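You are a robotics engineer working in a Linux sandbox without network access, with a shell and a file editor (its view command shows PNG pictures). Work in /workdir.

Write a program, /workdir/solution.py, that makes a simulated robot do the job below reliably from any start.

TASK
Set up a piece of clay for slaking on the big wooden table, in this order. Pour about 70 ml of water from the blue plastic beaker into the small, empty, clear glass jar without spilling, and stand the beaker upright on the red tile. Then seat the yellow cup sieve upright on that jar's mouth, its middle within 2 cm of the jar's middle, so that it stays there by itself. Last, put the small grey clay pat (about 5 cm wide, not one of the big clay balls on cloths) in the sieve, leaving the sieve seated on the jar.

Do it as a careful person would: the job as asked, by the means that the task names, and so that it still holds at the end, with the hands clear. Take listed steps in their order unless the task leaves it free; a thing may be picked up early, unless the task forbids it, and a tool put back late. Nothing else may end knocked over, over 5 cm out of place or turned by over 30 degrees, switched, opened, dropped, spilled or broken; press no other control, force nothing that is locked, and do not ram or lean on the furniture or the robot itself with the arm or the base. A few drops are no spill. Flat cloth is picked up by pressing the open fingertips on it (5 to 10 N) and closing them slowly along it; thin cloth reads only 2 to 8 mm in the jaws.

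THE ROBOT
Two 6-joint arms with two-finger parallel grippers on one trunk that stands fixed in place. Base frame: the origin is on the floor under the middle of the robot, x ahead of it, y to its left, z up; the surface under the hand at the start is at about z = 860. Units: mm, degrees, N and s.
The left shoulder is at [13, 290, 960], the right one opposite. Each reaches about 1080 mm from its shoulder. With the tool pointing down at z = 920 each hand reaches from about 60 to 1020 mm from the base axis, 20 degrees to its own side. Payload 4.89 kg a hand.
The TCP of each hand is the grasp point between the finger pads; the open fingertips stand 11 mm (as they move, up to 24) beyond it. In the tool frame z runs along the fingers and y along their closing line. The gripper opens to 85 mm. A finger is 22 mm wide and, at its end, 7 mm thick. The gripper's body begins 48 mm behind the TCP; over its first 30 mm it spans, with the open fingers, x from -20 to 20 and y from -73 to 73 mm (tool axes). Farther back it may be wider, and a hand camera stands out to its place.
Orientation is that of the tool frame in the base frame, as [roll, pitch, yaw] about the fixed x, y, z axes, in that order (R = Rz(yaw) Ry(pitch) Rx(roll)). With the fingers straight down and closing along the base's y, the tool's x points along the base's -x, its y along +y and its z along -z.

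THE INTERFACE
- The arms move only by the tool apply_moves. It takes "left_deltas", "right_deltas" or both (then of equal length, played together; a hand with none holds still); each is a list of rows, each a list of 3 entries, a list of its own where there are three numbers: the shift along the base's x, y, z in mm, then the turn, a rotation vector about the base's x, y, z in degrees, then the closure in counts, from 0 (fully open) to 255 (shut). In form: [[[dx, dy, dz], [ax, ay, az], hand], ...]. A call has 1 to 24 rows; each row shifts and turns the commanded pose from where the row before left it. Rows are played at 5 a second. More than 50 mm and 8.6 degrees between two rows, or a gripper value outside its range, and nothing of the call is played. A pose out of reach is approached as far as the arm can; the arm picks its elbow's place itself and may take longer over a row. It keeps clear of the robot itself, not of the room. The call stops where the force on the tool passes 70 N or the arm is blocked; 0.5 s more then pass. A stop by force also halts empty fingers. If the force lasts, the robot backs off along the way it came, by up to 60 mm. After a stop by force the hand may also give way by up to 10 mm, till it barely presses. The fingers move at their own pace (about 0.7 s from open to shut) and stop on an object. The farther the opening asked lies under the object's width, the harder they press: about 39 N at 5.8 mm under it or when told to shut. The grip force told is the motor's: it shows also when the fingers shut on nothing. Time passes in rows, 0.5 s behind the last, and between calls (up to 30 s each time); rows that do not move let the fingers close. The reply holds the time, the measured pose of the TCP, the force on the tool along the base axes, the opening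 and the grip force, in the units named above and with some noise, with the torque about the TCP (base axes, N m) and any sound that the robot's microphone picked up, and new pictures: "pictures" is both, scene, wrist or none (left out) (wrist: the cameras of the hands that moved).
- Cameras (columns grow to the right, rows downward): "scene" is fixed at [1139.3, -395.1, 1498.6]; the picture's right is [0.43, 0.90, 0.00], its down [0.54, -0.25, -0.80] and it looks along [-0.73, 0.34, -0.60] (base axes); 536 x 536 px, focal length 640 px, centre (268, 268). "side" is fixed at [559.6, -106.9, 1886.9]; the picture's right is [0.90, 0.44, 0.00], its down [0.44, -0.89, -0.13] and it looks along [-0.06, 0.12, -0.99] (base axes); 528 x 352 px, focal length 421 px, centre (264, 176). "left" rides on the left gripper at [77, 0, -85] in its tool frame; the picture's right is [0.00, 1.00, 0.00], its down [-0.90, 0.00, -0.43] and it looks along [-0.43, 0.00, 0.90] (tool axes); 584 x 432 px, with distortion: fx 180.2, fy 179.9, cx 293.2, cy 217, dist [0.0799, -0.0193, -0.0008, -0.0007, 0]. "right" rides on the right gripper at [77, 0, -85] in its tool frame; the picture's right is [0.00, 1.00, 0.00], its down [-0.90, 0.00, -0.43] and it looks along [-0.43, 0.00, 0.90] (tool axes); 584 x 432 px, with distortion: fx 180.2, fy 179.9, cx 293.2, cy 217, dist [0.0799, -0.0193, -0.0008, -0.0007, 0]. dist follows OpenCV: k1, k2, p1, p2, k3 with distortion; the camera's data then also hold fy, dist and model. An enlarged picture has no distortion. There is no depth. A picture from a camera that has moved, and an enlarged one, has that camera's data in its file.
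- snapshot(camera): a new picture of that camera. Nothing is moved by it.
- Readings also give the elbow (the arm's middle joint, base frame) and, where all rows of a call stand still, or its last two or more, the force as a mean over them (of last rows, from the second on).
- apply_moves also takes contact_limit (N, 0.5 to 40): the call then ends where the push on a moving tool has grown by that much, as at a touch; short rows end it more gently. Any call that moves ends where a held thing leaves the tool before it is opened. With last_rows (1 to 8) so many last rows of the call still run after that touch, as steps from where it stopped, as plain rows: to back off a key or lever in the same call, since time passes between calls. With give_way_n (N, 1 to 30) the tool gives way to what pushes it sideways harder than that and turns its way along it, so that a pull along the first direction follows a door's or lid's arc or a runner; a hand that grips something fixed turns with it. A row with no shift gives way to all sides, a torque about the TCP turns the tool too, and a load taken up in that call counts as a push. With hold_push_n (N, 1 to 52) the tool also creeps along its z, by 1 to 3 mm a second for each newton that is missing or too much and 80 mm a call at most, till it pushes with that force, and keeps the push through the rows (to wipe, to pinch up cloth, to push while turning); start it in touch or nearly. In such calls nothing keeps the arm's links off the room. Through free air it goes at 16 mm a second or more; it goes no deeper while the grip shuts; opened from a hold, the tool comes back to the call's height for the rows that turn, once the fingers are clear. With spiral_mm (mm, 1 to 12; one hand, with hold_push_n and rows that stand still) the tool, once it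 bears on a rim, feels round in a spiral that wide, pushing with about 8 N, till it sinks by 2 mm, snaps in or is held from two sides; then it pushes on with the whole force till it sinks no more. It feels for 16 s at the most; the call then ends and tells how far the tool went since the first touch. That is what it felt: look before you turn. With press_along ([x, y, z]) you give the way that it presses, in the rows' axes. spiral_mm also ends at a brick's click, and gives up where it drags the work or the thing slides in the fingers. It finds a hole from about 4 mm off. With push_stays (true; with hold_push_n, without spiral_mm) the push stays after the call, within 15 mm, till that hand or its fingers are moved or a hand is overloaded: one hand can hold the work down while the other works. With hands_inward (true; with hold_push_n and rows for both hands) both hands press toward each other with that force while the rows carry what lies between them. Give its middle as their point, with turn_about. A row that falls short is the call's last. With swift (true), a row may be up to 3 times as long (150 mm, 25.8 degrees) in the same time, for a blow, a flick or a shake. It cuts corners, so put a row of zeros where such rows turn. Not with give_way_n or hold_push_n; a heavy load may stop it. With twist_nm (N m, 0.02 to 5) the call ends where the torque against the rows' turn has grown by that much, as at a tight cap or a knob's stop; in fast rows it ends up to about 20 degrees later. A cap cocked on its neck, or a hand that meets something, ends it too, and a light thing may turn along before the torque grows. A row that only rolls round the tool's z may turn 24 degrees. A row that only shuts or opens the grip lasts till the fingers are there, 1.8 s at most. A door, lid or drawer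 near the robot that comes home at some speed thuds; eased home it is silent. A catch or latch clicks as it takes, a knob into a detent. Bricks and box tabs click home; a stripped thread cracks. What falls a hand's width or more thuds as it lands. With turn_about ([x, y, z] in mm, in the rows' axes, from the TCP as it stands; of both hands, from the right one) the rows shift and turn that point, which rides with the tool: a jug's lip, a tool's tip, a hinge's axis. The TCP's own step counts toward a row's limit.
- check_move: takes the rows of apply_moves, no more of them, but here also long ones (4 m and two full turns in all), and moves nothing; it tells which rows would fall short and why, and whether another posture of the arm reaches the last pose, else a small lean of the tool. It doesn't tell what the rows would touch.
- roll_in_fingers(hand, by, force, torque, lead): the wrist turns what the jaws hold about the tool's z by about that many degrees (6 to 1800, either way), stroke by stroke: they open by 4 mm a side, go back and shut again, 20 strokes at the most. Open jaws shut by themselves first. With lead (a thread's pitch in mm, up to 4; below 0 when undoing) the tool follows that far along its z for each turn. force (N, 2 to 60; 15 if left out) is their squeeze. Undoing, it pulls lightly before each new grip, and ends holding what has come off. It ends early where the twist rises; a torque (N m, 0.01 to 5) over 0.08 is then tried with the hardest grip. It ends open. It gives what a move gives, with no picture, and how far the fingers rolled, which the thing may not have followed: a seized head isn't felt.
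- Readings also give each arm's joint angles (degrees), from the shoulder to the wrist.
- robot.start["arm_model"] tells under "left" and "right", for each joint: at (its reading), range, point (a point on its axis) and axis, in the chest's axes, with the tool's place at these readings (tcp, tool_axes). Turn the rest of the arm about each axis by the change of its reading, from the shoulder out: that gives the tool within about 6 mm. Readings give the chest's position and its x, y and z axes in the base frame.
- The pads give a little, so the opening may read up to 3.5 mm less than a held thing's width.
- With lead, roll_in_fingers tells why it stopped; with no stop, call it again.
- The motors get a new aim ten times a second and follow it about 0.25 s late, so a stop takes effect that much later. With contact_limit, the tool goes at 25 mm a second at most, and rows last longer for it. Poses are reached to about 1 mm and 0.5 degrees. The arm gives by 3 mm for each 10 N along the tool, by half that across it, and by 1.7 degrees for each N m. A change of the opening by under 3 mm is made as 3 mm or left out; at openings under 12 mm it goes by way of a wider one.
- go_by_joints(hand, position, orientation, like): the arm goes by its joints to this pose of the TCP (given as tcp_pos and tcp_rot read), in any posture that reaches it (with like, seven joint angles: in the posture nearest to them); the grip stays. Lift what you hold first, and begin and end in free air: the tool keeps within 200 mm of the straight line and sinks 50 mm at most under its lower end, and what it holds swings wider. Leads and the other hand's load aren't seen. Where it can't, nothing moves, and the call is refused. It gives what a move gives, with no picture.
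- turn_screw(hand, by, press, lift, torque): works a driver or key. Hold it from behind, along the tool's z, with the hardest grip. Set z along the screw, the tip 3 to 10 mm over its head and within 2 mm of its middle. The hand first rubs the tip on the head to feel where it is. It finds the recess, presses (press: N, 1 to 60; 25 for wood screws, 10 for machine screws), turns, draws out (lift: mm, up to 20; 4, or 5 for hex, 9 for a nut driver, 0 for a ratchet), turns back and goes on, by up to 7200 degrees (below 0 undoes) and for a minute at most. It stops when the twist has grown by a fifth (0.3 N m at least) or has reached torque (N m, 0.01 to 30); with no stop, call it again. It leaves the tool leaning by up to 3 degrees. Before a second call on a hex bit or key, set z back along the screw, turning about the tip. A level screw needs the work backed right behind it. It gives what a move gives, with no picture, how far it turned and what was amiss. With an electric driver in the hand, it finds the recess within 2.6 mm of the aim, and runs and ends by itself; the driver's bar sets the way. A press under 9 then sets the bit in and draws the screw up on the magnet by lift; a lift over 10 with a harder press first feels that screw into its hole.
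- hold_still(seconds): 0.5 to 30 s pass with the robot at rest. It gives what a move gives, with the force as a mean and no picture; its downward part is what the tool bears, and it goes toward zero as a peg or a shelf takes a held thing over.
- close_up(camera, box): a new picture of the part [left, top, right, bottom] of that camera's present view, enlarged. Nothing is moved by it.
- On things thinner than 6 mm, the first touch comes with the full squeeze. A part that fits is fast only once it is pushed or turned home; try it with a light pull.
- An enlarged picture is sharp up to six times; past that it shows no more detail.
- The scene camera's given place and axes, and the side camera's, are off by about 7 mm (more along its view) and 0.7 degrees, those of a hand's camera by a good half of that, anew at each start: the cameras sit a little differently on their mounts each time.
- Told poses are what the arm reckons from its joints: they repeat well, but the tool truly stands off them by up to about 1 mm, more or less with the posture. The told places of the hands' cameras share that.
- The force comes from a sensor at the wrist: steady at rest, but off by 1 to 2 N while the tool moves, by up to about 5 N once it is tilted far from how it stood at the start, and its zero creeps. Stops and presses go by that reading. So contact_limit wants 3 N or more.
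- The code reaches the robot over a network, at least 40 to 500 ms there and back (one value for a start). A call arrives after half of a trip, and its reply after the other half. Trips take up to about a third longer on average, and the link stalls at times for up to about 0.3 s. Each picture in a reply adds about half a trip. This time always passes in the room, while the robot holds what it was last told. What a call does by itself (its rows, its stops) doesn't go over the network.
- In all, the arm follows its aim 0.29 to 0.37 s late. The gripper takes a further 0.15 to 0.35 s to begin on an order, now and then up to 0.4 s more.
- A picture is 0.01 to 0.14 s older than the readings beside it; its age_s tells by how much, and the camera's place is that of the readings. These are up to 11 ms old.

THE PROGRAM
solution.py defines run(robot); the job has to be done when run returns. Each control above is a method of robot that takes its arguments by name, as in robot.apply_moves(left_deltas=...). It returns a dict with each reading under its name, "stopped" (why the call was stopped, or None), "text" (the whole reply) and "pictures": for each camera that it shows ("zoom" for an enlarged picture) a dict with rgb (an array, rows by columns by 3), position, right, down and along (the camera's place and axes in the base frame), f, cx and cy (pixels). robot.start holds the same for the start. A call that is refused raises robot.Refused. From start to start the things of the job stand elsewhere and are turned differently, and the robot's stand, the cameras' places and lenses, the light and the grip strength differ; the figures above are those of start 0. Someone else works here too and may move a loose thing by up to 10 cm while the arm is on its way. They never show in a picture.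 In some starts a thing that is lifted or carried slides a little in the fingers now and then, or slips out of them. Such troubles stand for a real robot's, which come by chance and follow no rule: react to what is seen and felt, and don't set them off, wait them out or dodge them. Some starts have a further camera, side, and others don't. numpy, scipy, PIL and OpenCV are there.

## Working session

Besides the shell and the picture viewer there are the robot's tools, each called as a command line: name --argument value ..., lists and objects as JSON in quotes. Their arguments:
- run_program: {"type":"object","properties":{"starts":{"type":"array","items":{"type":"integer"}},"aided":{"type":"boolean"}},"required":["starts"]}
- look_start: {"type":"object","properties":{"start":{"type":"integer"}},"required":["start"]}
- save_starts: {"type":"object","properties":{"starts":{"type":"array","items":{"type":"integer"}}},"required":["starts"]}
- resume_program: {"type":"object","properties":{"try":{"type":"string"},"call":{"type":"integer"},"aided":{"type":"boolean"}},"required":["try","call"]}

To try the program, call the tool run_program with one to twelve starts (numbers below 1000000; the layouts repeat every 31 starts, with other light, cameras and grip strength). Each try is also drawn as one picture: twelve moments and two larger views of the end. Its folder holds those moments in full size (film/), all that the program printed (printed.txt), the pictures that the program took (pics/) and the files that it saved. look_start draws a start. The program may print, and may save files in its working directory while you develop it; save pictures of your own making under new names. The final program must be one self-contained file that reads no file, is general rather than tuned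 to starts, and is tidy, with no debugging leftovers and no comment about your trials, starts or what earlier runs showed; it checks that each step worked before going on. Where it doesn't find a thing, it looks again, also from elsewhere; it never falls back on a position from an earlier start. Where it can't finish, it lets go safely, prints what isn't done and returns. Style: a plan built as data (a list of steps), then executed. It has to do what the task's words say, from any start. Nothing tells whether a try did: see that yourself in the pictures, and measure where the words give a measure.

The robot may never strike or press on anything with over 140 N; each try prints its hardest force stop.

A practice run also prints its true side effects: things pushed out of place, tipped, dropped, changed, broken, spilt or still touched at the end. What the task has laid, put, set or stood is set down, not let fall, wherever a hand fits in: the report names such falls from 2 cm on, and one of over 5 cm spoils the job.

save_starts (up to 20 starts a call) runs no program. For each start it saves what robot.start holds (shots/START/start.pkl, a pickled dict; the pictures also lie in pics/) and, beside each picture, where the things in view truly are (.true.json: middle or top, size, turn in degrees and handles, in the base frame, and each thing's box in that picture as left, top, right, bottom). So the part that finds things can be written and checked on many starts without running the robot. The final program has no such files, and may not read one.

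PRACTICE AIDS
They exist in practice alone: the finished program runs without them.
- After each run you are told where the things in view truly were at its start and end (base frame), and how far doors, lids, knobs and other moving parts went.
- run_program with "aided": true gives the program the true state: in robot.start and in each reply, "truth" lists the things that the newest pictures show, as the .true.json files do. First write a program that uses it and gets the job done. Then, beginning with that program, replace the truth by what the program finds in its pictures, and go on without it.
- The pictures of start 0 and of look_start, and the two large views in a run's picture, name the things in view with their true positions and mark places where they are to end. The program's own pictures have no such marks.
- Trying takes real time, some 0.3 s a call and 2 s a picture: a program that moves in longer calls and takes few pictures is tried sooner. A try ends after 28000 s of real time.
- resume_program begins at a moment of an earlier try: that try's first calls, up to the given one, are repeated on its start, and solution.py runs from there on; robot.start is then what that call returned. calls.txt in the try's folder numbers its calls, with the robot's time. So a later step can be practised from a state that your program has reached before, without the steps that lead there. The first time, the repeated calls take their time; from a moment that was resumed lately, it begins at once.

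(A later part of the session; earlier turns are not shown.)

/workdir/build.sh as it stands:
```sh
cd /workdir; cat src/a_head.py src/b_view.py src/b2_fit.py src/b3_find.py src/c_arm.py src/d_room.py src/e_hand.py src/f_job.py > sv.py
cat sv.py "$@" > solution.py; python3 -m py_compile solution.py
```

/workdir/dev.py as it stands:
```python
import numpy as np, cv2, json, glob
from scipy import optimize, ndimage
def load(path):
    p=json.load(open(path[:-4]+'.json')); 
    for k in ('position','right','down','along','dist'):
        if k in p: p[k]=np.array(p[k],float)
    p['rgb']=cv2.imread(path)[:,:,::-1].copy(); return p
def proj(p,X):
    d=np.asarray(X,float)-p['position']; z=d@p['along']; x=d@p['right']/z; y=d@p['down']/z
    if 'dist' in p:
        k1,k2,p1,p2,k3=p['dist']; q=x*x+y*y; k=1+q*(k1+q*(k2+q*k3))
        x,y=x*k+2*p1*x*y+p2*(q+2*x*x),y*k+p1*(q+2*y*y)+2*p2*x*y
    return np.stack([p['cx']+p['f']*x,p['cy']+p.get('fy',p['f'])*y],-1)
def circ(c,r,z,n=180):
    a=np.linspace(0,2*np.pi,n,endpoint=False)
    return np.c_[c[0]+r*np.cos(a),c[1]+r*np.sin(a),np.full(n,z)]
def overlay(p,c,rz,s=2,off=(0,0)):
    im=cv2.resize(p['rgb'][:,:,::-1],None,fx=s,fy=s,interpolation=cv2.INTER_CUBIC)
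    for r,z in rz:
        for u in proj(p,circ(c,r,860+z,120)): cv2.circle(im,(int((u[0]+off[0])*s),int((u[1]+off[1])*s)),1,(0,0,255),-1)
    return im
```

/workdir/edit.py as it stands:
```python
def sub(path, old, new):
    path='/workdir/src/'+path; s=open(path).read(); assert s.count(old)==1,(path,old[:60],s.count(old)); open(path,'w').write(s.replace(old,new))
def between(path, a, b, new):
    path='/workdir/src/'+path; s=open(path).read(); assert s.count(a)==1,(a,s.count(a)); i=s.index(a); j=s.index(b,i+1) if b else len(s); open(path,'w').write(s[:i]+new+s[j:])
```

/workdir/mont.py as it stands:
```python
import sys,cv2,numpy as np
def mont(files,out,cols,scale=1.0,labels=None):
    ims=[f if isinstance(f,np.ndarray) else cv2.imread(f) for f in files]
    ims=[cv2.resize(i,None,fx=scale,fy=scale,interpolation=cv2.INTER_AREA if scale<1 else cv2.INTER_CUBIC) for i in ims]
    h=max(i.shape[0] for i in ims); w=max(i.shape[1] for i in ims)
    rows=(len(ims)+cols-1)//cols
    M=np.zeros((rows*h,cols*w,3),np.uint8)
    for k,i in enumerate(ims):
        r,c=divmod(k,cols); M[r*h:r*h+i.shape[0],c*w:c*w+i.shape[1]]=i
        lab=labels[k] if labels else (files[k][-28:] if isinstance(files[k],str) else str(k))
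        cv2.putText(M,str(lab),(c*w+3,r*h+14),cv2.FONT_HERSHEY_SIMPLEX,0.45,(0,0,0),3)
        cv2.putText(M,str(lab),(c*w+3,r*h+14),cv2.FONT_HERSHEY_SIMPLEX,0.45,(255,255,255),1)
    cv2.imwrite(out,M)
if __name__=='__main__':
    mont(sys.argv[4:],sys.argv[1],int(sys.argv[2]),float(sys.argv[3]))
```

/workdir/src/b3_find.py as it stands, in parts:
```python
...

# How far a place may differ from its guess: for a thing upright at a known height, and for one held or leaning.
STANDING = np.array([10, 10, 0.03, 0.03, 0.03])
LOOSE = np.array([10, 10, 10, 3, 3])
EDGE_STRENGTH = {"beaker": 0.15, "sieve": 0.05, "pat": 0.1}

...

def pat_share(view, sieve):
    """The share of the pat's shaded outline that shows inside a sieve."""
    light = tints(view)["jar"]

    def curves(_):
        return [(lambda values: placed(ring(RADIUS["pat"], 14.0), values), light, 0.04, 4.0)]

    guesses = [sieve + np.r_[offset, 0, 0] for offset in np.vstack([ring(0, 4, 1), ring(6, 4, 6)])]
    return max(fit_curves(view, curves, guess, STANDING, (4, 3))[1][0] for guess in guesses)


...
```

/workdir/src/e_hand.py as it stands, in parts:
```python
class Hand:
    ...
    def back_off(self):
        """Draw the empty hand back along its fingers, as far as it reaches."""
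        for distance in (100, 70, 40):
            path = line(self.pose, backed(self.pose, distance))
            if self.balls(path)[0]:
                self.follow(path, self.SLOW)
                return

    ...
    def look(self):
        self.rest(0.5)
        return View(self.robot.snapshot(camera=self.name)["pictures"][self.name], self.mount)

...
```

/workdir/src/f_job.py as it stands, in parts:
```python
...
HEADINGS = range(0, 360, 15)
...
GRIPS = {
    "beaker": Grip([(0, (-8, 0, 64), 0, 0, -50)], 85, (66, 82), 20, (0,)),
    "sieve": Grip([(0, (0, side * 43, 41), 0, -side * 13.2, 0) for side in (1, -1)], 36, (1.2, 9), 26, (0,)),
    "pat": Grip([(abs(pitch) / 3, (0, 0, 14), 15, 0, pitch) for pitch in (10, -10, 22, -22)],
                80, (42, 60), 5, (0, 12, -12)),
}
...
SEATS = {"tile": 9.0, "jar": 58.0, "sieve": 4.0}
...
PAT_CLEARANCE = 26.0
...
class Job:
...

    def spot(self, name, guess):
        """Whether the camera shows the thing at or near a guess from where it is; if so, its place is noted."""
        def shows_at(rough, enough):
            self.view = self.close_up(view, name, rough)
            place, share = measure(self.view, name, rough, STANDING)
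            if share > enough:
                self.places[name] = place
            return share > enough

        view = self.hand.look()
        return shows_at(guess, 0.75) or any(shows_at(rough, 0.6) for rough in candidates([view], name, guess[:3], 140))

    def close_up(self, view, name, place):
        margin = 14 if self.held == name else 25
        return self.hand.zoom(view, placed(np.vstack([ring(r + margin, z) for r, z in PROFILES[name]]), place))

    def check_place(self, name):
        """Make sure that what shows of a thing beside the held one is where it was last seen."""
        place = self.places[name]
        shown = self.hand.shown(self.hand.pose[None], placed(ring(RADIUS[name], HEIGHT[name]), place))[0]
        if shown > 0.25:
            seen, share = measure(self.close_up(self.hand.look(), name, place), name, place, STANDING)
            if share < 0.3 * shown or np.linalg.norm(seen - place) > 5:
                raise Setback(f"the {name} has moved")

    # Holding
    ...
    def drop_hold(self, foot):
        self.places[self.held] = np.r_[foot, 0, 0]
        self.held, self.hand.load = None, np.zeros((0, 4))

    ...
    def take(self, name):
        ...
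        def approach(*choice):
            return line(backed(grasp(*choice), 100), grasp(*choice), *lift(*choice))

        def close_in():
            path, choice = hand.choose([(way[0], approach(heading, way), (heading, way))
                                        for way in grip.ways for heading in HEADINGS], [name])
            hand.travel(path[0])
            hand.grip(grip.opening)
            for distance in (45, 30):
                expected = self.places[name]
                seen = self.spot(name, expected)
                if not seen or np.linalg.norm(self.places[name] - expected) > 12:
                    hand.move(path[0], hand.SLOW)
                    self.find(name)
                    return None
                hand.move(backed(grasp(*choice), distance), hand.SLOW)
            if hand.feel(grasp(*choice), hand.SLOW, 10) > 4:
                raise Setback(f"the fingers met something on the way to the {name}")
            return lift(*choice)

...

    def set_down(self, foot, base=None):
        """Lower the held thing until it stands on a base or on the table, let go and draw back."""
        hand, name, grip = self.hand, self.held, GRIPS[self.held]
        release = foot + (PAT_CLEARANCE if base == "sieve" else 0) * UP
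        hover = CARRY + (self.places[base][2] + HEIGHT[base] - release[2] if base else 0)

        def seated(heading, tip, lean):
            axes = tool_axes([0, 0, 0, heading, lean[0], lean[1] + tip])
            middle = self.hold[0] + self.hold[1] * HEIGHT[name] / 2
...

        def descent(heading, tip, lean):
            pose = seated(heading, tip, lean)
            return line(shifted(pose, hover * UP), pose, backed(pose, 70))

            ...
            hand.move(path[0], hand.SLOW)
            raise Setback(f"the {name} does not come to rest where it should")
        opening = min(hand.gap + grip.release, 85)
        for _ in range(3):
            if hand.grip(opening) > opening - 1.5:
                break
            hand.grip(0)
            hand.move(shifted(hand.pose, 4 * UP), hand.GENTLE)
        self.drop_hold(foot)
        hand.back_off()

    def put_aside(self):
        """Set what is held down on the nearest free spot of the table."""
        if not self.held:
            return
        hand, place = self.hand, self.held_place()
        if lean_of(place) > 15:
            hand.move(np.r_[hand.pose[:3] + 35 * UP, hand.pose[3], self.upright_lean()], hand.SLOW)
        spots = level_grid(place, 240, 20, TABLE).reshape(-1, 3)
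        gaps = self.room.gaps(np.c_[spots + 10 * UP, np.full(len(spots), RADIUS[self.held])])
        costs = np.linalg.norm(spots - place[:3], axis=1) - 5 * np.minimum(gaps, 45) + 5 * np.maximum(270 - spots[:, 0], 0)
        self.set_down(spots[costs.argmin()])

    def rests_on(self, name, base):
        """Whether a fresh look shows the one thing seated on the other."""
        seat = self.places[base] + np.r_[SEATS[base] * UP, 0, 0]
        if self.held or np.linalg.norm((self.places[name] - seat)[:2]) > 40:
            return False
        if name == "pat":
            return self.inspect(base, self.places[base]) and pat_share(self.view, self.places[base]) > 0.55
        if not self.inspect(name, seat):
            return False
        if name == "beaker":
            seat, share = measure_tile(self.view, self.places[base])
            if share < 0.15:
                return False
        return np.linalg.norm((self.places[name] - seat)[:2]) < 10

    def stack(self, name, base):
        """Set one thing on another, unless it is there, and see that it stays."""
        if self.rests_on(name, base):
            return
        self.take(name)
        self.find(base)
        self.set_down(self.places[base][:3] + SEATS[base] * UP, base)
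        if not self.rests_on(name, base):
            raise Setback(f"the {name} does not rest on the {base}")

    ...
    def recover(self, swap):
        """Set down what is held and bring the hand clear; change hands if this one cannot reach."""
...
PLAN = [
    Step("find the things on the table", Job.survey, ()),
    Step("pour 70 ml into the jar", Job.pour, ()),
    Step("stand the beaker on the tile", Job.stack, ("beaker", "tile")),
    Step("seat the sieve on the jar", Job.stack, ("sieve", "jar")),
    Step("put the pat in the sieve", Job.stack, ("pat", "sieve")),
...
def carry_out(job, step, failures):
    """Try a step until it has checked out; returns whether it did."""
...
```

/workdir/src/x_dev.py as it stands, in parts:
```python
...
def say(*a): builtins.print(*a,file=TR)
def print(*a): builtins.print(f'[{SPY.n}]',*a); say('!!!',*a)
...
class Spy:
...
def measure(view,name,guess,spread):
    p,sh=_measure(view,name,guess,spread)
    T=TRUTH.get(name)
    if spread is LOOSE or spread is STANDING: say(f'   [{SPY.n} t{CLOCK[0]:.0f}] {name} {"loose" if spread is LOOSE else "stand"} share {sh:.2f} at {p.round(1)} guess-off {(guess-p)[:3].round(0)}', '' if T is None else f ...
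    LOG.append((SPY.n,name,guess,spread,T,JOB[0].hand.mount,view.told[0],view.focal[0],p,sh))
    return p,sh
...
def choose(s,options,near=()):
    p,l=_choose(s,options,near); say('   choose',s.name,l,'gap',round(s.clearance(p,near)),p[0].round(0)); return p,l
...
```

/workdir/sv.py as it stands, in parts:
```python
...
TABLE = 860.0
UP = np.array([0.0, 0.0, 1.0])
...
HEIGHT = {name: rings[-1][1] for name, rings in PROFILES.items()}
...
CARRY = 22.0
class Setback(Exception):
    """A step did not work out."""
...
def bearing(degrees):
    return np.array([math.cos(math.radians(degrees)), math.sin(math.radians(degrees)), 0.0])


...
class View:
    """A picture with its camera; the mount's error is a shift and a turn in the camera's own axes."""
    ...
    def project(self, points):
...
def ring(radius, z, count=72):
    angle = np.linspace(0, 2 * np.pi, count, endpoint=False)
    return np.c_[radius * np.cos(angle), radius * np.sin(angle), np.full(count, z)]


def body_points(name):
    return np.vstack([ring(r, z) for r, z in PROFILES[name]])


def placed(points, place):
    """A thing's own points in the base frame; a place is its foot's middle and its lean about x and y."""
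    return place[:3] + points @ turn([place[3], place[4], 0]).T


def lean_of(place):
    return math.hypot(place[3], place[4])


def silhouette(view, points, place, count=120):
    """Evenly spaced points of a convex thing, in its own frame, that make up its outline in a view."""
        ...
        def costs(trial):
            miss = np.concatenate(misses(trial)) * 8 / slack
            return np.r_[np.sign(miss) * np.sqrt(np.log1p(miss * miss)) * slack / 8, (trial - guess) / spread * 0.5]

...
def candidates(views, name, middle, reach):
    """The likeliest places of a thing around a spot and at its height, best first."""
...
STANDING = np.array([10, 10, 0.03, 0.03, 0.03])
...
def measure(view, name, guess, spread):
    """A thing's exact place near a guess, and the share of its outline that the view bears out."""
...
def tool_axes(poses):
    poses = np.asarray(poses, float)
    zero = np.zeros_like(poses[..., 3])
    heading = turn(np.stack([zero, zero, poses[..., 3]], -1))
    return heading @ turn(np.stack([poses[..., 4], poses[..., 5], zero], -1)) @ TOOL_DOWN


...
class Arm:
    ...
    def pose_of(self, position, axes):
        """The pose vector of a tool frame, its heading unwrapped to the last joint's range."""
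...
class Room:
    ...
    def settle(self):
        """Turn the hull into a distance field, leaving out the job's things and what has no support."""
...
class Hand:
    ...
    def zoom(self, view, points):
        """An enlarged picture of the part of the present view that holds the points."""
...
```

```bash
cd /workdir && cat > t_show.py <<'EOF'
"""python3 t_show.py run out cols scale n1 n2 ...: the zooms of logged measure calls with the fitted model"""
import sv,sys,pickle,glob,json; from sv import *
from dev import load
from mont import mont
def entries(d):
    L=pickle.load(open(d+'/log.pkl','rb')); zs=[(f,json.load(open(f[:-4]+'.json'))) for f in sorted(glob.glob(d+'/pics/*zoom.png'))]
    k=0
    for e in L:
        n,name,guess,spread,T,mount,pos,f,p,sh=e
        c=[i for i,(a,b) in enumerate(zs) if np.linalg.norm(np.array(b['position'])-pos)<.12 and abs(b['f']-f)<.5 and i>=k]
        if c: k=c[0]; yield e,zs[k][0]
def draw(v,name,p):
    im=v.rgb[:,:,::-1].copy()
    pts=placed(ring(34.9,57.5,40),p) if name=='jar' else placed(silhouette(v,body_points(name),p,40),p)
    for u in v.project(pts): cv2.circle(im,(int(round(u[0])),int(round(u[1]))),1,(0,0,255),-1)
    return im
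if __name__=='__main__':
    ims=[];lab=[]
    for spec in sys.argv[4:]:
        d,ns=spec.split(':'); ns=[int(x) for x in ns.split(',')]
        for e,fn in entries('runs/'+d):
            if e[0] in ns: ims.append(draw(View(load(fn),e[5]),e[1],e[8])); lab.append(f'{d} {e[0]} {e[1]} {e[9]:.2f}')
    mont(ims,sys.argv[1],int(sys.argv[2]),float(sys.argv[3]),lab)
EOF
python3 t_show.py v/a.png 3 0.8 012_start5:115,140,144,149,154,206; grep -h "jar stand\|sieve loose\|shown\|pat share" runs/012_start[346]/trace.txt | cut -c1-150
```

```text
   [24 t39] jar stand share 0.95 at [805.8 -64.7 860.   -0.   -0. ] guess-off [ 0. -1. -0.] ERR [-0.2  0.3  0. ] tilt 0.0
   [56 t84] jar stand share 0.72 at [806.9 -65.  860.   -0.    0. ] guess-off [-1.  0.  0.] ERR [ 0.9  0.  -0. ] tilt 0.0
   [57 t84] jar stand share 0.72 at [806.8 -65.  860.    0.    0. ] guess-off [-1.  0.  0.] ERR [ 0.8  0.  -0. ] tilt 0.0
   shown [0.7]
   [64 t92] jar stand share 0.74 at [805.7 -64.5 860.    0.    0. ] guess-off [ 1. -0.  0.] ERR [-0.3  0.5 -0. ] tilt 0.0
   shown [0.59]
   [71 t98] jar stand share 0.64 at [806.2 -65.2 860.    0.    0. ] guess-off [1. 0. 0.] ERR [ 0.2 -0.2 -0. ] tilt 0.0
   shown [0.]
   [114 t161] sieve loose share 0.77 at [445.9 151.3 881.   -0.6  -1. ] guess-off [ 4. -1.  0.] ERR [-0.1  0.3  0. ] tilt 1.0
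   [118 t169] jar stand share 0.61 at [807.2 -65.5 860.   -0.    0. ] guess-off [-0.  1.  0.] ERR [ 1.2 -0.5 -0. ] tilt 0.0
   [119 t169] jar stand share 0.61 at [807.2 -65.5 860.   -0.    0. ] guess-off [-0.  1.  0.] ERR [ 1.2 -0.5 -0. ] tilt 0.0
   [123 t175] sieve loose share 0.72 at [808.4 -65.1 940.   -0.   -1.3] guess-off [-1. -0.  0.] ERR [ 0.4 -0.1 -0. ] tilt 1.0
   shown [0.39]
   [126 t176] jar stand share 0.47 at [806.  -65.2 860.   -0.    0. ] guess-off [ 1. -0. -0.] ERR [-0.  -0.2 -0. ] tilt 0.0
   shown [0.54]
   pat share 0.75
   [24 t36] jar stand share 0.96 at [ 806.1 -114.9  860.    -0.    -0. ] guess-off [-0.  1. -0.] ERR [0.1 0.1 0. ] tilt 0.0
   [57 t81] jar stand share 0.82 at [ 806.8 -115.3  860.     0.     0. ] guess-off [-1.  0.  0.] ERR [ 0.8 -0.3  0. ] tilt 0.0
   shown [0.7]
   [64 t89] jar stand share 0.69 at [ 805.7 -115.8  860.     0.     0. ] guess-off [1. 1. 0.] ERR [-0.3 -0.8 -0. ] tilt 0.0
   shown [0.57]
   [71 t94] jar stand share 0.61 at [ 806. -116.  860.    0.    0.] guess-off [1. 1. 0.] ERR [ 0. -1. -0.] tilt 0.0
   shown [0.]
   [150 t205] sieve loose share 0.77 at [454.4 104.7 881.9  -0.3  -0.5] guess-off [-3. -3. -1.] ERR [1.4 0.7 0.9] tilt 1.0
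   [155 t215] jar stand share 0.64 at [ 809.5 -115.7  860.     0.     0. ] guess-off [-3.  0.  0.] ERR [ 3.5 -0.7 -0. ] tilt 0.0
   [156 t215] jar stand share 0.65 at [ 809.6 -115.8  860.     0.     0. ] guess-off [-1.  0.  0.] ERR [ 3.6 -0.8 -0. ] tilt 0.0
   [160 t221] sieve loose share 0.70 at [ 810.  -116.7  940.    -0.4   -1.6] guess-off [-0.  1. -0.] ERR [-0.   0.3  3. ] tilt 2.0
   shown [0.38]
   [163 t223] jar stand share 0.47 at [ 806.  -115.4  860.     0.     0. ] guess-off [ 4. -0. -0.] ERR [ 0.  -0.4 -0. ] tilt 0.0
   shown [0.54]
   pat share 0.93
   [24 t37] jar stand share 0.95 at [ 804.9 -114.3  860.    -0.    -0. ] guess-off [-1.  0. -0.] ERR [-1.1  0.7  0. ] tilt 0.0
   [56 t82] jar stand share 0.73 at [ 804.8 -114.7  860.     0.     0. ] guess-off [0. 0. 0.] ERR [-1.2  0.3 -0. ] tilt 0.0
   [57 t82] jar stand share 0.73 at [ 804.8 -114.6  860.     0.     0. ] guess-off [0. 0. 0.] ERR [-1.2  0.4 -0. ] tilt 0.0
   shown [0.72]
   [64 t90] jar stand share 0.71 at [ 804.3 -113.7  860.     0.     0. ] guess-off [ 0. -1.  0.] ERR [-1.7  1.3 -0. ] tilt 0.0
   shown [0.61]
   [71 t96] jar stand share 0.68 at [ 804.8 -115.2  860.     0.     0. ] guess-off [-0.  1.  0.] ERR [-1.2 -0.2 -0. ] tilt 0.0
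   shown [0.]
   [114 t158] sieve loose share 0.74 at [450.3 100.7 878.5   0.3   1.1] guess-off [-2. -1.  3.] ERR [-1.7  2.7 -3.5] tilt 1.0
   [119 t168] jar stand share 0.63 at [ 805.6 -115.4  860.     0.     0. ] guess-off [-1.  1.  0.] ERR [-0.4 -0.4 -0. ] tilt 0.0
   [120 t168] jar stand share 0.64 at [ 805.6 -115.4  860.     0.     0. ] guess-off [ 1. -1.  0.] ERR [-0.4 -0.4 -0. ] tilt 0.0
   [124 t174] sieve loose share 0.75 at [ 804.2 -117.   939.3    0.1   -0.7] guess-off [1. 2. 0.] ERR [ 1.2 -2.  -3.7] tilt 0.0
   shown [0.42]
   [127 t176] jar stand share 0.42 at [ 804.5 -114.6  860.     0.     0. ] guess-off [ 1. -1. -0.] ERR [-1.5  0.4 -0. ] tilt 0.0
   shown [0.46]
   pat share 0.82
```

View /workdir/v/a.png

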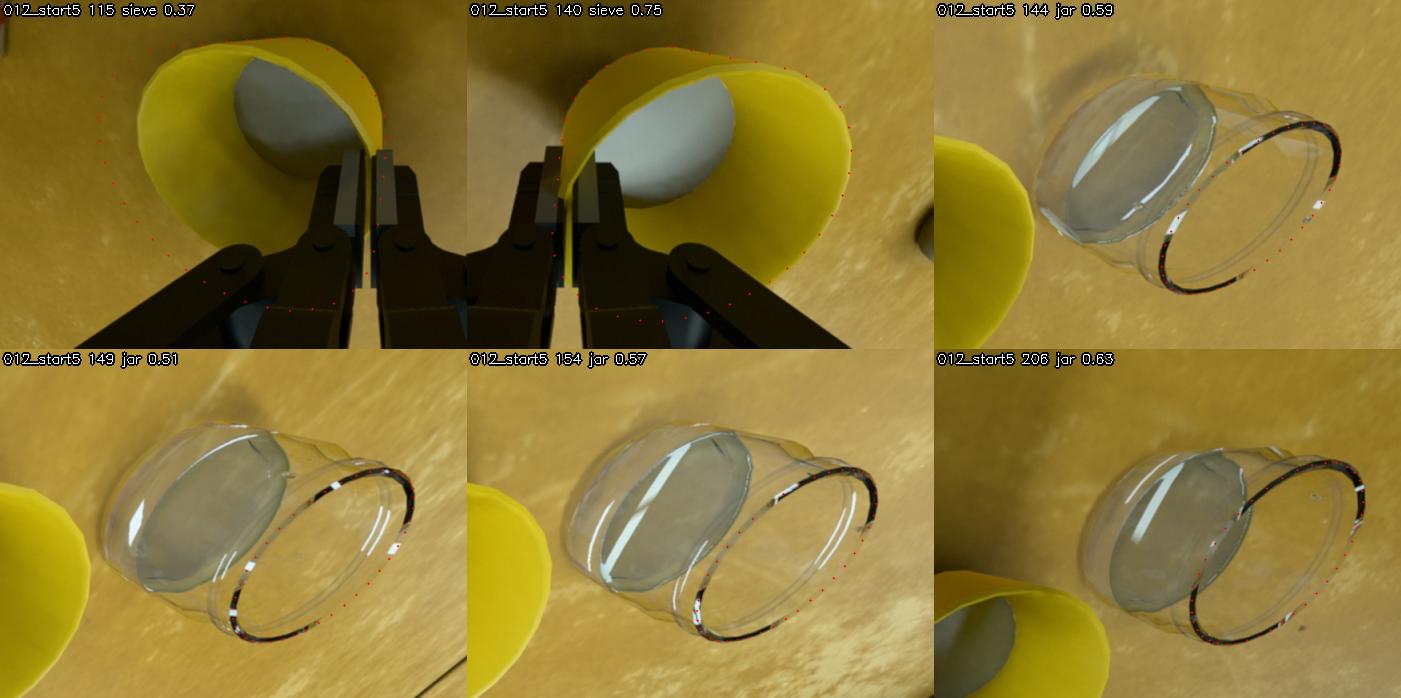

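```bash
cd /workdir && cat > t_neg.py <<'EOF'
from t_show import *
rng=np.random.default_rng(0); res={}
for d in sorted(glob.glob('runs/012_*')):
    for e,fn in entries(d):
        if e[3][2]<1 and e[1] in('jar','sieve','pat','beaker') and e[9]>.45 and e[3][0]==10 and e[3][2]<1:
            v=View(load(fn),e[5])
            for k in range(2):
                g=e[8]+np.r_[rng.uniform(15,50)*bearing(rng.uniform(0,360)),0,0]; p,s=measure(v,e[1],g,STANDING)
                if np.linalg.norm(p-e[8])>5: res.setdefault(e[1],[]).append(round(s,2))
for k,v in res.items(): print(k,len(v),sorted(v)[::-1][:10])
EOF
python3 t_neg.py; ls runs/010_start6/pics | grep png | sed -n 42,56p | tr '\n' ' '; python3 mont.py v/a.png 3 0.8 $(ls runs/010_start6/pics/*.png | sed -n 47,52p)
```

```text
jar 47 [np.float64(0.18), np.float64(0.18), np.float64(0.17), np.float64(0.16), np.float64(0.16), np.float64(0.15), np.float64(0.15), np.float64(0.14), np.float64(0.13), np.float64(0.12)]
sieve 52 [np.float64(0.18), np.float64(0.18), np.float64(0.18), np.float64(0.17), np.float64(0.17), np.float64(0.16), np.float64(0.14), np.float64(0.14), np.float64(0.14), np.float64(0.13)]
pat 20 [np.float64(0.09), np.float64(0.09), np.float64(0.07), np.float64(0.05), np.float64(0.03), np.float64(0.03), np.float64(0.03), np.float64(0.02), np.float64(0.02), np.float64(0.0)]
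beaker 24 [np.float64(0.32), np.float64(0.23), np.float64(0.15), np.float64(0.15), np.float64(0.15), np.float64(0.14), np.float64(0.13), np.float64(0.11), np.float64(0.1), np.float64(0.08)]
110_zoom.png 117_right.png 118_zoom.png 123_right.png 124_zoom.png 128_right.png 129_zoom.png 130_zoom.png 131_zoom.png 136_right.png 137_zoom.png 138_zoom.png 139_zoom.png 142_right.png 143_zoom.png 
```

View /workdir/v/a.png

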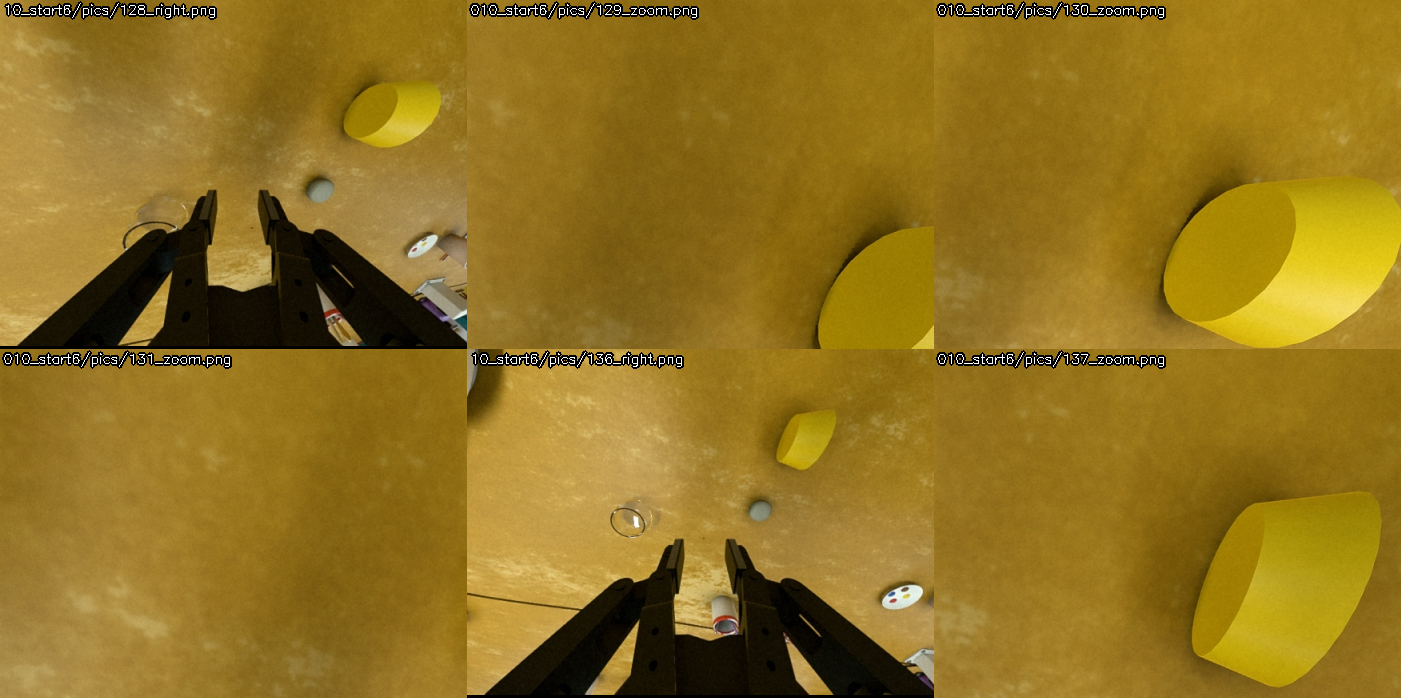

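```bash
cd /workdir && cat > t_lie.py <<'EOF'
from t_show import *
import time
d='runs/010_start6'; mount=pickle.load(open(d+'/log.pkl','rb'))[5][5]
ims=[];lab=[]
for f in sorted(glob.glob(d+'/pics/*_right.png')):
    k=int(f.split('/')[-1][:3])
    if not 125<k<260: continue
    v=View(load(f),mount); c=candidates([v],'sieve',np.array([600,120,860.]),140)
    if not c or np.linalg.norm(v.position[:2]-[566,171])>170: continue
    best=None
    for j in range(k+1,k+5):
        z=f'{d}/pics/{j:03d}_zoom.png'
        if glob.glob(z):
            zv=View(load(z),mount); e=np.linalg.norm(zv.project(np.array([[566,171,900.]]))[0]-zv.centre)
            if best is None or e<best[0]: best=e,zv
    if best is None or best[0]>120: continue
    zv=best[1]; t0=time.time()
    gs=[np.r_[c[0][:3]-23*bearing(a)+36*UP,80*bearing(a+90)[:2]] for a in range(0,360,30)]
    r=sorted([measure(zv,'sieve',g,np.array([10,10,2,5,5.])) for g in gs],key=lambda x:-x[1]); p,s=r[0]
    print(k,c[0][:2],p.round(1),round(lean_of(p),1),placed(np.array([0,0,23.]),p).round(0),[round(x[1],2) for x in r[:5]],round(time.time()-t0,1))
    ims.append(draw(zv,'sieve',p)); lab.append(f'{k} {s:.2f}')
mont(ims[:6],'v/a.png',3,.6,lab)
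EOF
python3 t_lie.py
```

```text
Traceback (most recent call last):
  File "/workdir/t_lie.py", line 22, in <module>
    mont(ims[:6],'v/a.png',3,.6,lab)
    ~~~~^^^^^^^^^^^^^^^^^^^^^^^^^^^^
  File "/workdir/mont.py", line 5, in mont
    h=max(i.shape[0] for i in ims); w=max(i.shape[1] for i in ims)
ValueError: max() iterable argument is empty
```

View /workdir/v/a.png

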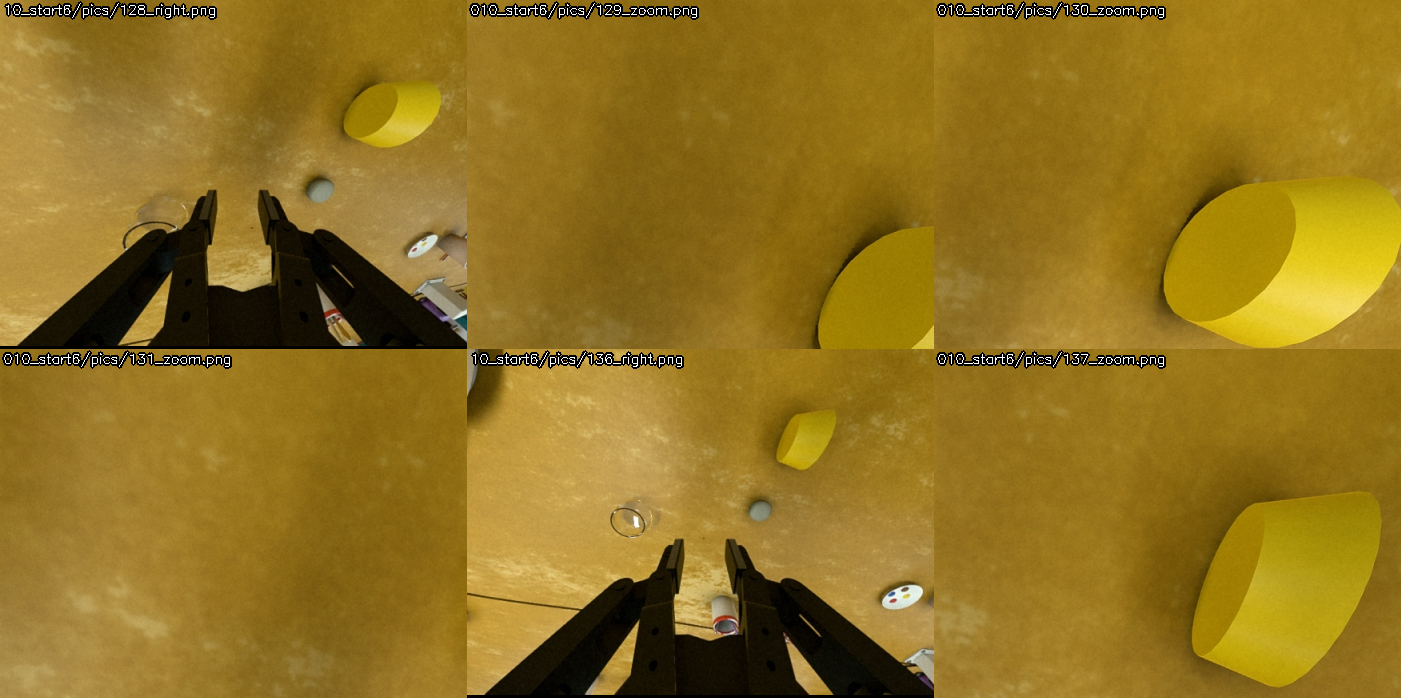

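```bash
cd /workdir && grep "sieve stand" runs/010_start6/printed.txt | sed -n 4,24p | cut -c1-140; sed -i 's/125<k<260/125<k<400/; s/>170: continue/>260: continue/; s/best\[0\]>120/best[0]>170/; s/\[600,120,860.\]/[566,171,860.]/' t_lie.py; python3 t_lie.py
```

```text
   [108 t148] sieve stand share 0.00 at [544.5  16.2 860.    0.    0. ] guess-off [0. 0. 0.] ERR [ -21.5 -154.8   24. ] tilt 82.0
   [109 t148] sieve stand share 0.02 at [571.9 104.4 860.   -0.    0. ] guess-off [-17.  -4.  -0.] ERR [  5.9 -66.6  24. ] tilt 82.0
   [110 t148] sieve stand share 0.00 at [568.5 -49.8 860.    0.    0. ] guess-off [0. 0. 0.] ERR [   2.5 -220.8   24. ] tilt 82.0
   [115 t155] sieve stand share 0.07 at [574.6 112.4 860.   -0.    0. ] guess-off [-14.  -6.  -0.] ERR [  8.6 -58.6  24. ] tilt 82.0
   [116 t155] sieve stand share 0.00 at [530.5  42.2 860.    0.    0. ] guess-off [0. 0. 0.] ERR [ -35.5 -128.8   24. ] tilt 82.0
   [117 t155] sieve stand share 0.00 at [534.5 -27.8 860.    0.    0. ] guess-off [0. 0. 0.] ERR [ -31.5 -198.8   24. ] tilt 82.0
   [121 t160] sieve stand share 0.04 at [579.5 111.3 860.    0.    0. ] guess-off [-3. 11.  0.] ERR [ 13.5 -59.7  24. ] tilt 82.0
   [122 t160] sieve stand share 0.00 at [536.5  64.2 860.    0.    0. ] guess-off [0. 0. 0.] ERR [ -29.5 -106.8   24. ] tilt 82.0
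   [126 t164] sieve stand share 0.03 at [571.1 122.9 860.   -0.   -0. ] guess-off [ 3. -3. -0.] ERR [  5.1 -48.1  24. ] tilt 82.0
   [146 t196] sieve stand share 0.25 at [563.5 182.3 860.   -0.   -0. ] guess-off [-2. -2. -0.] ERR [-2.5 11.3 24. ] tilt 82.0
   [147 t196] sieve stand share 0.00 at [428. 200. 860.   0.   0.] guess-off [0. 0. 0.] ERR [-138.   29.   24.] tilt 82.0
   [148 t196] sieve stand share 0.00 at [454. 266. 860.   0.   0.] guess-off [0. 0. 0.] ERR [-112.   95.   24.] tilt 82.0
   [152 t201] sieve stand share 0.23 at [563.1 182.9 860.   -0.    0. ] guess-off [-1. -3.  0.] ERR [-2.9 11.9 24. ] tilt 82.0
   [153 t201] sieve stand share 0.00 at [430. 214. 860.   0.   0.] guess-off [0. 0. 0.] ERR [-136.   43.   24.] tilt 82.0
   [154 t201] sieve stand share 0.00 at [464. 276. 860.   0.   0.] guess-off [0. 0. 0.] ERR [-102.  105.   24.] tilt 82.0
   [158 t205] sieve stand share 0.23 at [562.6 185.1 860.   -0.    0. ] guess-off [-1. -5.  0.] ERR [-3.4 14.1 24. ] tilt 82.0
   [159 t205] sieve stand share 0.00 at [438. 200. 860.   0.   0.] guess-off [0. 0. 0.] ERR [-128.   29.   24.] tilt 82.0
   [160 t205] sieve stand share 0.00 at [456. 268. 860.   0.   0.] guess-off [0. 0. 0.] ERR [-110.   97.   24.] tilt 82.0
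   [164 t210] sieve stand share 0.17 at [222.4 221.4 860.    0.   -0. ] guess-off [-0. -9.  0.] ERR [-343.6   50.4   24. ] tilt 82.0
   [165 t210] sieve stand share 0.19 at [214.8 123.7 860.   -0.    0. ] guess-off [ 3. -2.  0.] ERR [-351.2  -47.3   24. ] tilt 82.0
   [169 t215] sieve stand share 0.18 at [219.  212.1 860.   -0.   -0. ] guess-off [ 3. -0.  0.] ERR [-347.    41.1   24. ] tilt 82.0
305 [562. 179.] [567.6 149.  895.2 -82.1 -10.5] 82.8 [565. 172. 898.] [np.float64(0.77), np.float64(0.76), np.float64(0.49), np.float64(0.49), np.float64(0.32)] 1.3
```

```bash
cd /workdir && python3 - <<'EOF'
from edit import *
f='b3_find.py'
sub(f,'''# How far a place may differ from its guess: for a thing upright at a known height, and for one held or leaning.
STANDING = np.array([10, 10, 0.03, 0.03, 0.03])
LOOSE = np.array([10, 10, 10, 3, 3])
''','''# How far a place may differ from its guess: for a thing upright at a known height, one that leans, and one held.
STANDING = np.array([10, 10, 0.03, 0.03, 0.03])
LEANING = np.array([10, 10, 2, 5, 5])
LOOSE = np.array([10, 10, 10, 3, 3])
''')
sub(f,'''def pat_share(''','''def locate(view, name, guess):
    """A thing's place near a guess, or None.  The sieve is also known when it leans on the jar or lies on its side."""
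    enough = 0.4 if name == "jar" else 0.6
    place, share = measure(view, name, guess, LEANING if lean_of(guess) > 1 else STANDING)
    if name == "sieve" and share < enough:
        lying = [np.r_[guess[:3] - 23 * bearing(way) + 36 * UP, 82 * bearing(way + 90)[:2]] for way in range(0, 360, 30)]
        fits = [measure(view, name, other, LEANING) for other in (lying if guess[2] < TABLE + 2 else [guess])]
        place, share = max(fits, key=lambda fit: fit[1])
    return place if share >= enough else None


def pat_share(''')
f='f_job.py'
between(f,'    def spot(self','    def close_up(','''    def spot(self, name, guess):
        """Whether the camera shows the thing at or near a guess from where it is; if so, its place is noted."""
        def shows_at(rough):
            self.view = self.close_up(view, name, rough)
            place = locate(self.view, name, rough)
            # The slanting view past a load is the less exact, so it only overrules a place that is clearly wrong.
            if place is not None and not (self.held and np.linalg.norm(place - self.places[name]) < 6):
                self.places[name] = place
            return place is not None

        view = self.hand.look()
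        return shows_at(guess) or any(map(shows_at, candidates([view], name, guess[:3], 140)))

''')
sub(f,'''            if share < 0.3 * shown or np.linalg.norm(seen - place) > 5:
                raise Setback(f"the {name} has moved")
''','''            if share < 0.45 * shown or np.linalg.norm(seen - place) > 8:
                raise Setback(f"the {name} has moved")
            if share > 0.4:
                self.places[name] = seen
''')
sub(f,'''            path, choice = hand.choose([(way[0], approach(heading, way), (heading, way))
                                        for way in grip.ways for heading in HEADINGS], [name])''','''            paths = {(heading, way): approach(heading, way) for way in grip.ways for heading in HEADINGS}
            path, choice = hand.choose([(choice[1][0] - path[-1, 2], path, choice) for choice, path in paths.items()], [name])''')
between(f,'    def set_down(self','        def descent(','''    def set_down(self, base=None, spot=None):
        """Lower the held thing until it stands on a base or on a spot of the table, let go and draw back."""
        hand, name, grip = self.hand, self.held, GRIPS[self.held]
        drop = PAT_CLEARANCE if base == "sieve" else 0
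        hover = CARRY + (HEIGHT[base] - SEATS[base] - drop if base else 0)

        def foot():
            return self.places[base][:3] + SEATS[base] * UP if base else spot

        def seated(heading, tip, lean):
            axes = tool_axes([0, 0, 0, heading, lean[0], lean[1] + tip])
            middle = self.hold[0] + self.hold[1] * HEIGHT[name] / 2
            return hand.arm.pose_of(foot() + (drop + HEIGHT[name] / 2) * UP - axes @ middle, axes)

''')
sub(f,'''        self.drop_hold(foot)
        hand.back_off()''','''        self.drop_hold(foot())
        hand.back_off()''')
sub(f,'self.set_down(spots[costs.argmin()])','self.set_down(spot=spots[costs.argmin()])')
sub(f,'self.set_down(self.places[base][:3] + SEATS[base] * UP, base)','self.set_down(base)')
sub(f,'''        return np.linalg.norm((self.places[name] - seat)[:2]) < 10
''','''        return np.linalg.norm((self.places[name] - seat)[:2]) < 10 and lean_of(self.places[name]) < 6
''')
sub('x_dev.py','if spread is LOOSE or spread is STANDING: say(f\'   [{SPY.n} t{CLOCK[0]:.0f}] {name} {"loose" if spread is LOOSE else "stand"}','if spread is LOOSE or spread is STANDING or spread is LEANING and sh>.4: say(f\'   [{SPY.n} t{CLOCK[0]:.0f}] {name} {"loose" if spread is LOOSE else "lean" if spread is LEANING else "stand"}')
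EOF
cat > src/x_resume.py <<'EOF'

def resumed(robot,n,mount,places,then):
    global SPY,T0
    np.set_printoptions(suppress=True,linewidth=200,legacy='1.25')
    SPY=Spy(robot); T0=time.time(); now=SPY.start
    SPY.start=pickle.load(open(f'/workdir/shots/{n}/start.pkl','rb'))
    job=Job(SPY); job.hand.reply=job.idle.reply=now; job.hand.mount=np.array(mount)
    job.hand.closure=255 if job.hand.gap<1 else int(255*(1-job.hand.gap/85))
    job.room.unseen[:]=False; job.room.unseen[:,:40,:12]=True; job.room.settle()
    for k,p in places.items(): job.places[k]=np.r_[p,0,0].astype(float)
    try: then(job)
    finally: pickle.dump(LOG,open('log.pkl','wb')); print('real',round(time.time()-T0))
EOF
grep mount runs/010_start6/printed.txt | head -1
cat > src/x_t.py <<'EOF'
def run(robot):
    def then(job):
        job.recover(False)
        for step in PLAN[3:4]: print(carry_out(job,step,(Setback,robot.Refused)))
    m=pickle.load(open('/workdir/runs/010_start6/log.pkl','rb'))[5][5]
    resumed(robot,6,m,dict(beaker=[290,158,869],tile=[290,158,860],jar=[806,-115,860],pat=[713,174,860],sieve=[600,100,860]),then)
EOF
sh build.sh src/x_dev.py src/x_resume.py src/x_t.py
```

```text
   mount [-3.61  1.78  2.93  0.16  0.29 -0.14] 1073
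```

resume_program --try "010_start6" --call 103 --aided true

```text
start 6: the program ran to its end; ended at 252 s after 67 calls; force stops 0; side effects: none; picture: runs/013_start6/film.png
truly, at the start (base frame, mm): empty casting beaker middle [586.0, 5.0, 910.0], turned 23.0 degrees; slip jar middle [806.0, -115.0, 889.0], turned 180.0 degrees; glazed tile middle [290.0, 158.0, 864.0], turned -80.0 degrees; cup sieve middle [450.0, 100.0, 883.0], turned 180.0 degrees; clay pat middle [713.0, 174.0, 874.0], turned 85.0 degrees
truly, at the end (base frame, mm): empty casting beaker middle [291.0, 155.0, 919.0], turned 15.0 degrees; slip jar middle [806.0, -115.0, 889.0], turned 180.0 degrees; glazed tile middle [290.0, 158.0, 864.0], turned -80.0 degrees; cup sieve middle [806.0, -117.0, 941.0], turned -38.0 degrees; clay pat middle [713.0, 174.0, 874.0], turned 85.0 degrees; clay ball middle [561.0, -514.0, 958.0]; calico cloth middle [569.0, -510.0, 921.0], its own corners [[753.0, -459.0, 911.0], [518.0, -331.0, 915.0], [406.0, -552.0, 882.0], [622.0, -666.0, 876.0]], 100% lying open; window side turntable plate middle [578.0, -494.0, 911.0], turned to 0.0 degrees (shut 0.0, open 360.0); window side turntable middle [578.0, -494.0, 879.0], turned 180.0 degrees
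truly, parts that move: window side turntable plate turns from 0 (shut) to 360 (open) degrees: 0 at the start, 0 to 0 on the way, 0 at the end
[12] Could not yet seat the sieve on the jar: the right arm has no room for the move
[67] True
[67] real 417
```

```bash
cd /workdir && cut -c1-175 runs/013_start6/trace.txt
```

```text
 > recover [] [0 t142 real 0]
 > rests_on ['sieve', 'jar'] [1 t144 real 7]
 < rests_on False
 > take ['sieve'] [1 t144 real 7]
   choose right (195, (0, (0, 43, 41), 0, -13.2, 0)) gap 36 [617.  36. 998. 195. -13.  -0.]
   grip 36.0 -> 36.0 0.1 [0.7 1.6 0.3]
   [6 t150] sieve stand share 0.04 at [595.9 104.7 860.   -0.   -0. ] guess-off [ 4. -5. -0.] ERR [ 29.9 -66.3  24. ] tilt 82.0
   [7 t150] sieve stand share 0.33 at [561.7 188.2 860.   -0.    0. ] guess-off [ 2. 10.  0.] ERR [-4.3 17.2 24. ] tilt 82.0
   [7 t150] sieve lean share 1.00 at [568.  147.9 895.6 -80.7 -10.4] guess-off [-4. 27.  0.] ERR [  2.  -23.1  59.6] tilt 82.0
   [7 t150] sieve lean share 0.64 at [577.3 212.1 893.8  73.8 -31.2] guess-off [-2.  6.  2.] ERR [11.3 41.1 57.8] tilt 82.0
   [7 t150] sieve lean share 0.61 at [561.4 204.8 898.4  72.2   3. ] guess-off [ 3. 16. -2.] ERR [-4.6 33.8 62.4] tilt 82.0
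   [7 t150] sieve lean share 0.62 at [547.  207.9 892.4  64.6  37.8] guess-off [ 6. 10.  4.] ERR [-19.   36.9  56.4] tilt 82.0
   [7 t150] sieve lean share 0.42 at [544.3 198.4 895.2  57.7  47.6] guess-off [-0. 11.  1.] ERR [-21.7  27.4  59.2] tilt 82.0
 > find ['sieve'] [8 t155 real 50]
   choose right 195 gap 155 [ 602.  157. 1162.  195.    0.    0.]
   [12 t159] sieve lean share 0.99 at [567.7 147.8 899.1 -82.6 -10.3] guess-off [ 0.  0. -3.] ERR [  1.7 -23.2  63.1] tilt 82.0
!!! Could not yet seat the sieve on the jar: the right arm has no room for the move
 > recover [] [12 t159 real 68]
 > sweep [] [13 t161 real 76]
   mount [ 0.74 -2.95  1.02 -0.37  0.06  0.05] 1806
 > rests_on ['sieve', 'jar'] [29 t188 real 187]
 < rests_on False
 > take ['sieve'] [29 t188 real 187]
   choose left (195, (0, (0, 43, 41), 0, -13.2, 0)) gap 48 [561. 278. 980. 194.  69. -10.]
   grip 36.0 -> 36.0 0.1 [ 3.4 -1.9 -0.7]
   [34 t198] sieve lean share 0.87 at [568.2 148.5 897.  -82.2 -10. ] guess-off [-0. -1.  2.] ERR [  2.2 -22.5  61. ] tilt 82.0
   [38 t201] sieve lean share 0.82 at [568.1 148.4 897.  -82.1  -9.9] guess-off [ 0.  0. -0.] ERR [  2.1 -22.6  61. ] tilt 82.0
   feel left 0.1 force [ 3.1 -1.7 -0.4] pose [569.9 184.2 944.6 193.7  68.8 -10.5]
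   grip 0.0 -> 2.8 35.3 [ 3.2 -1.5 -0.7]
   [46 t217] sieve loose share 0.72 at [555.8 223.7 925.    1.9  -1.6] guess-off [3. 2. 1.] ERR [-0.2  0.7  2. ] tilt 2.0
 > find ['jar'] [46 t217 real 294]
   choose left 29.999999999999996 gap 60 [711.  50. 924.  30. -12.  -2.]
   [46] carry 249 mm, median foot 22 max 64, turn -165, gap 26
   [51 t228] jar stand share 0.62 at [ 805.1 -115.1  860.     0.    -0. ] guess-off [1. 0. 0.] ERR [-0.9 -0.1 -0. ] tilt 0.0
 > set_down ['jar'] [51 t228 real 340]
   choose left (30, 0) gap 96 [781. -82. 982.  30. -12.  -2.]
   [51] carry 208 mm, median foot 80 max 80, turn 0, gap 30
   [55 t234] sieve loose share 0.72 at [ 803.5 -112.4  940.3   -0.     0.5] guess-off [ 2. -2. -0.] ERR [-0.5  2.6 -0.7] tilt 0.0
 > check_place ['jar'] [55 t234 real 363]
   shown [0.39]
   [58 t235] jar stand share 0.45 at [ 805.  -113.7  860.     0.    -0. ] guess-off [ 1. -1. -0.] ERR [-1.   1.3  0. ] tilt 0.0
   feel left 0.7 force [ 0.3 -0.5  0.3] pose [782.1 -83.2 965.6  30.4 -12.2  -2.5]
   [61] stopped: stopped in row 10 (left hand): the force on the tool changed by as much as was asked; the  [468.6, -609.5, 1229.8]
   feel left 5.8 force [0.8 0.  1.3] pose [782.2 -83.2 959.9  29.9 -12.2  -2.4]
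   grip 28.8 -> 28.7 0.0 [0.4 0.  0.5]
 > rests_on ['sieve', 'jar'] [63 t247 real 402]
   choose left 105 gap 181 [ 784.  -37. 1172.  105.    0.   30.]
   [67 t251] sieve stand share 1.00 at [ 804.3 -114.3  918.     0.     0. ] guess-off [1. 1. 0.] ERR [-1.7  2.7 -0. ] tilt 0.0
 < rests_on True
!!! True
!!! real 417
```

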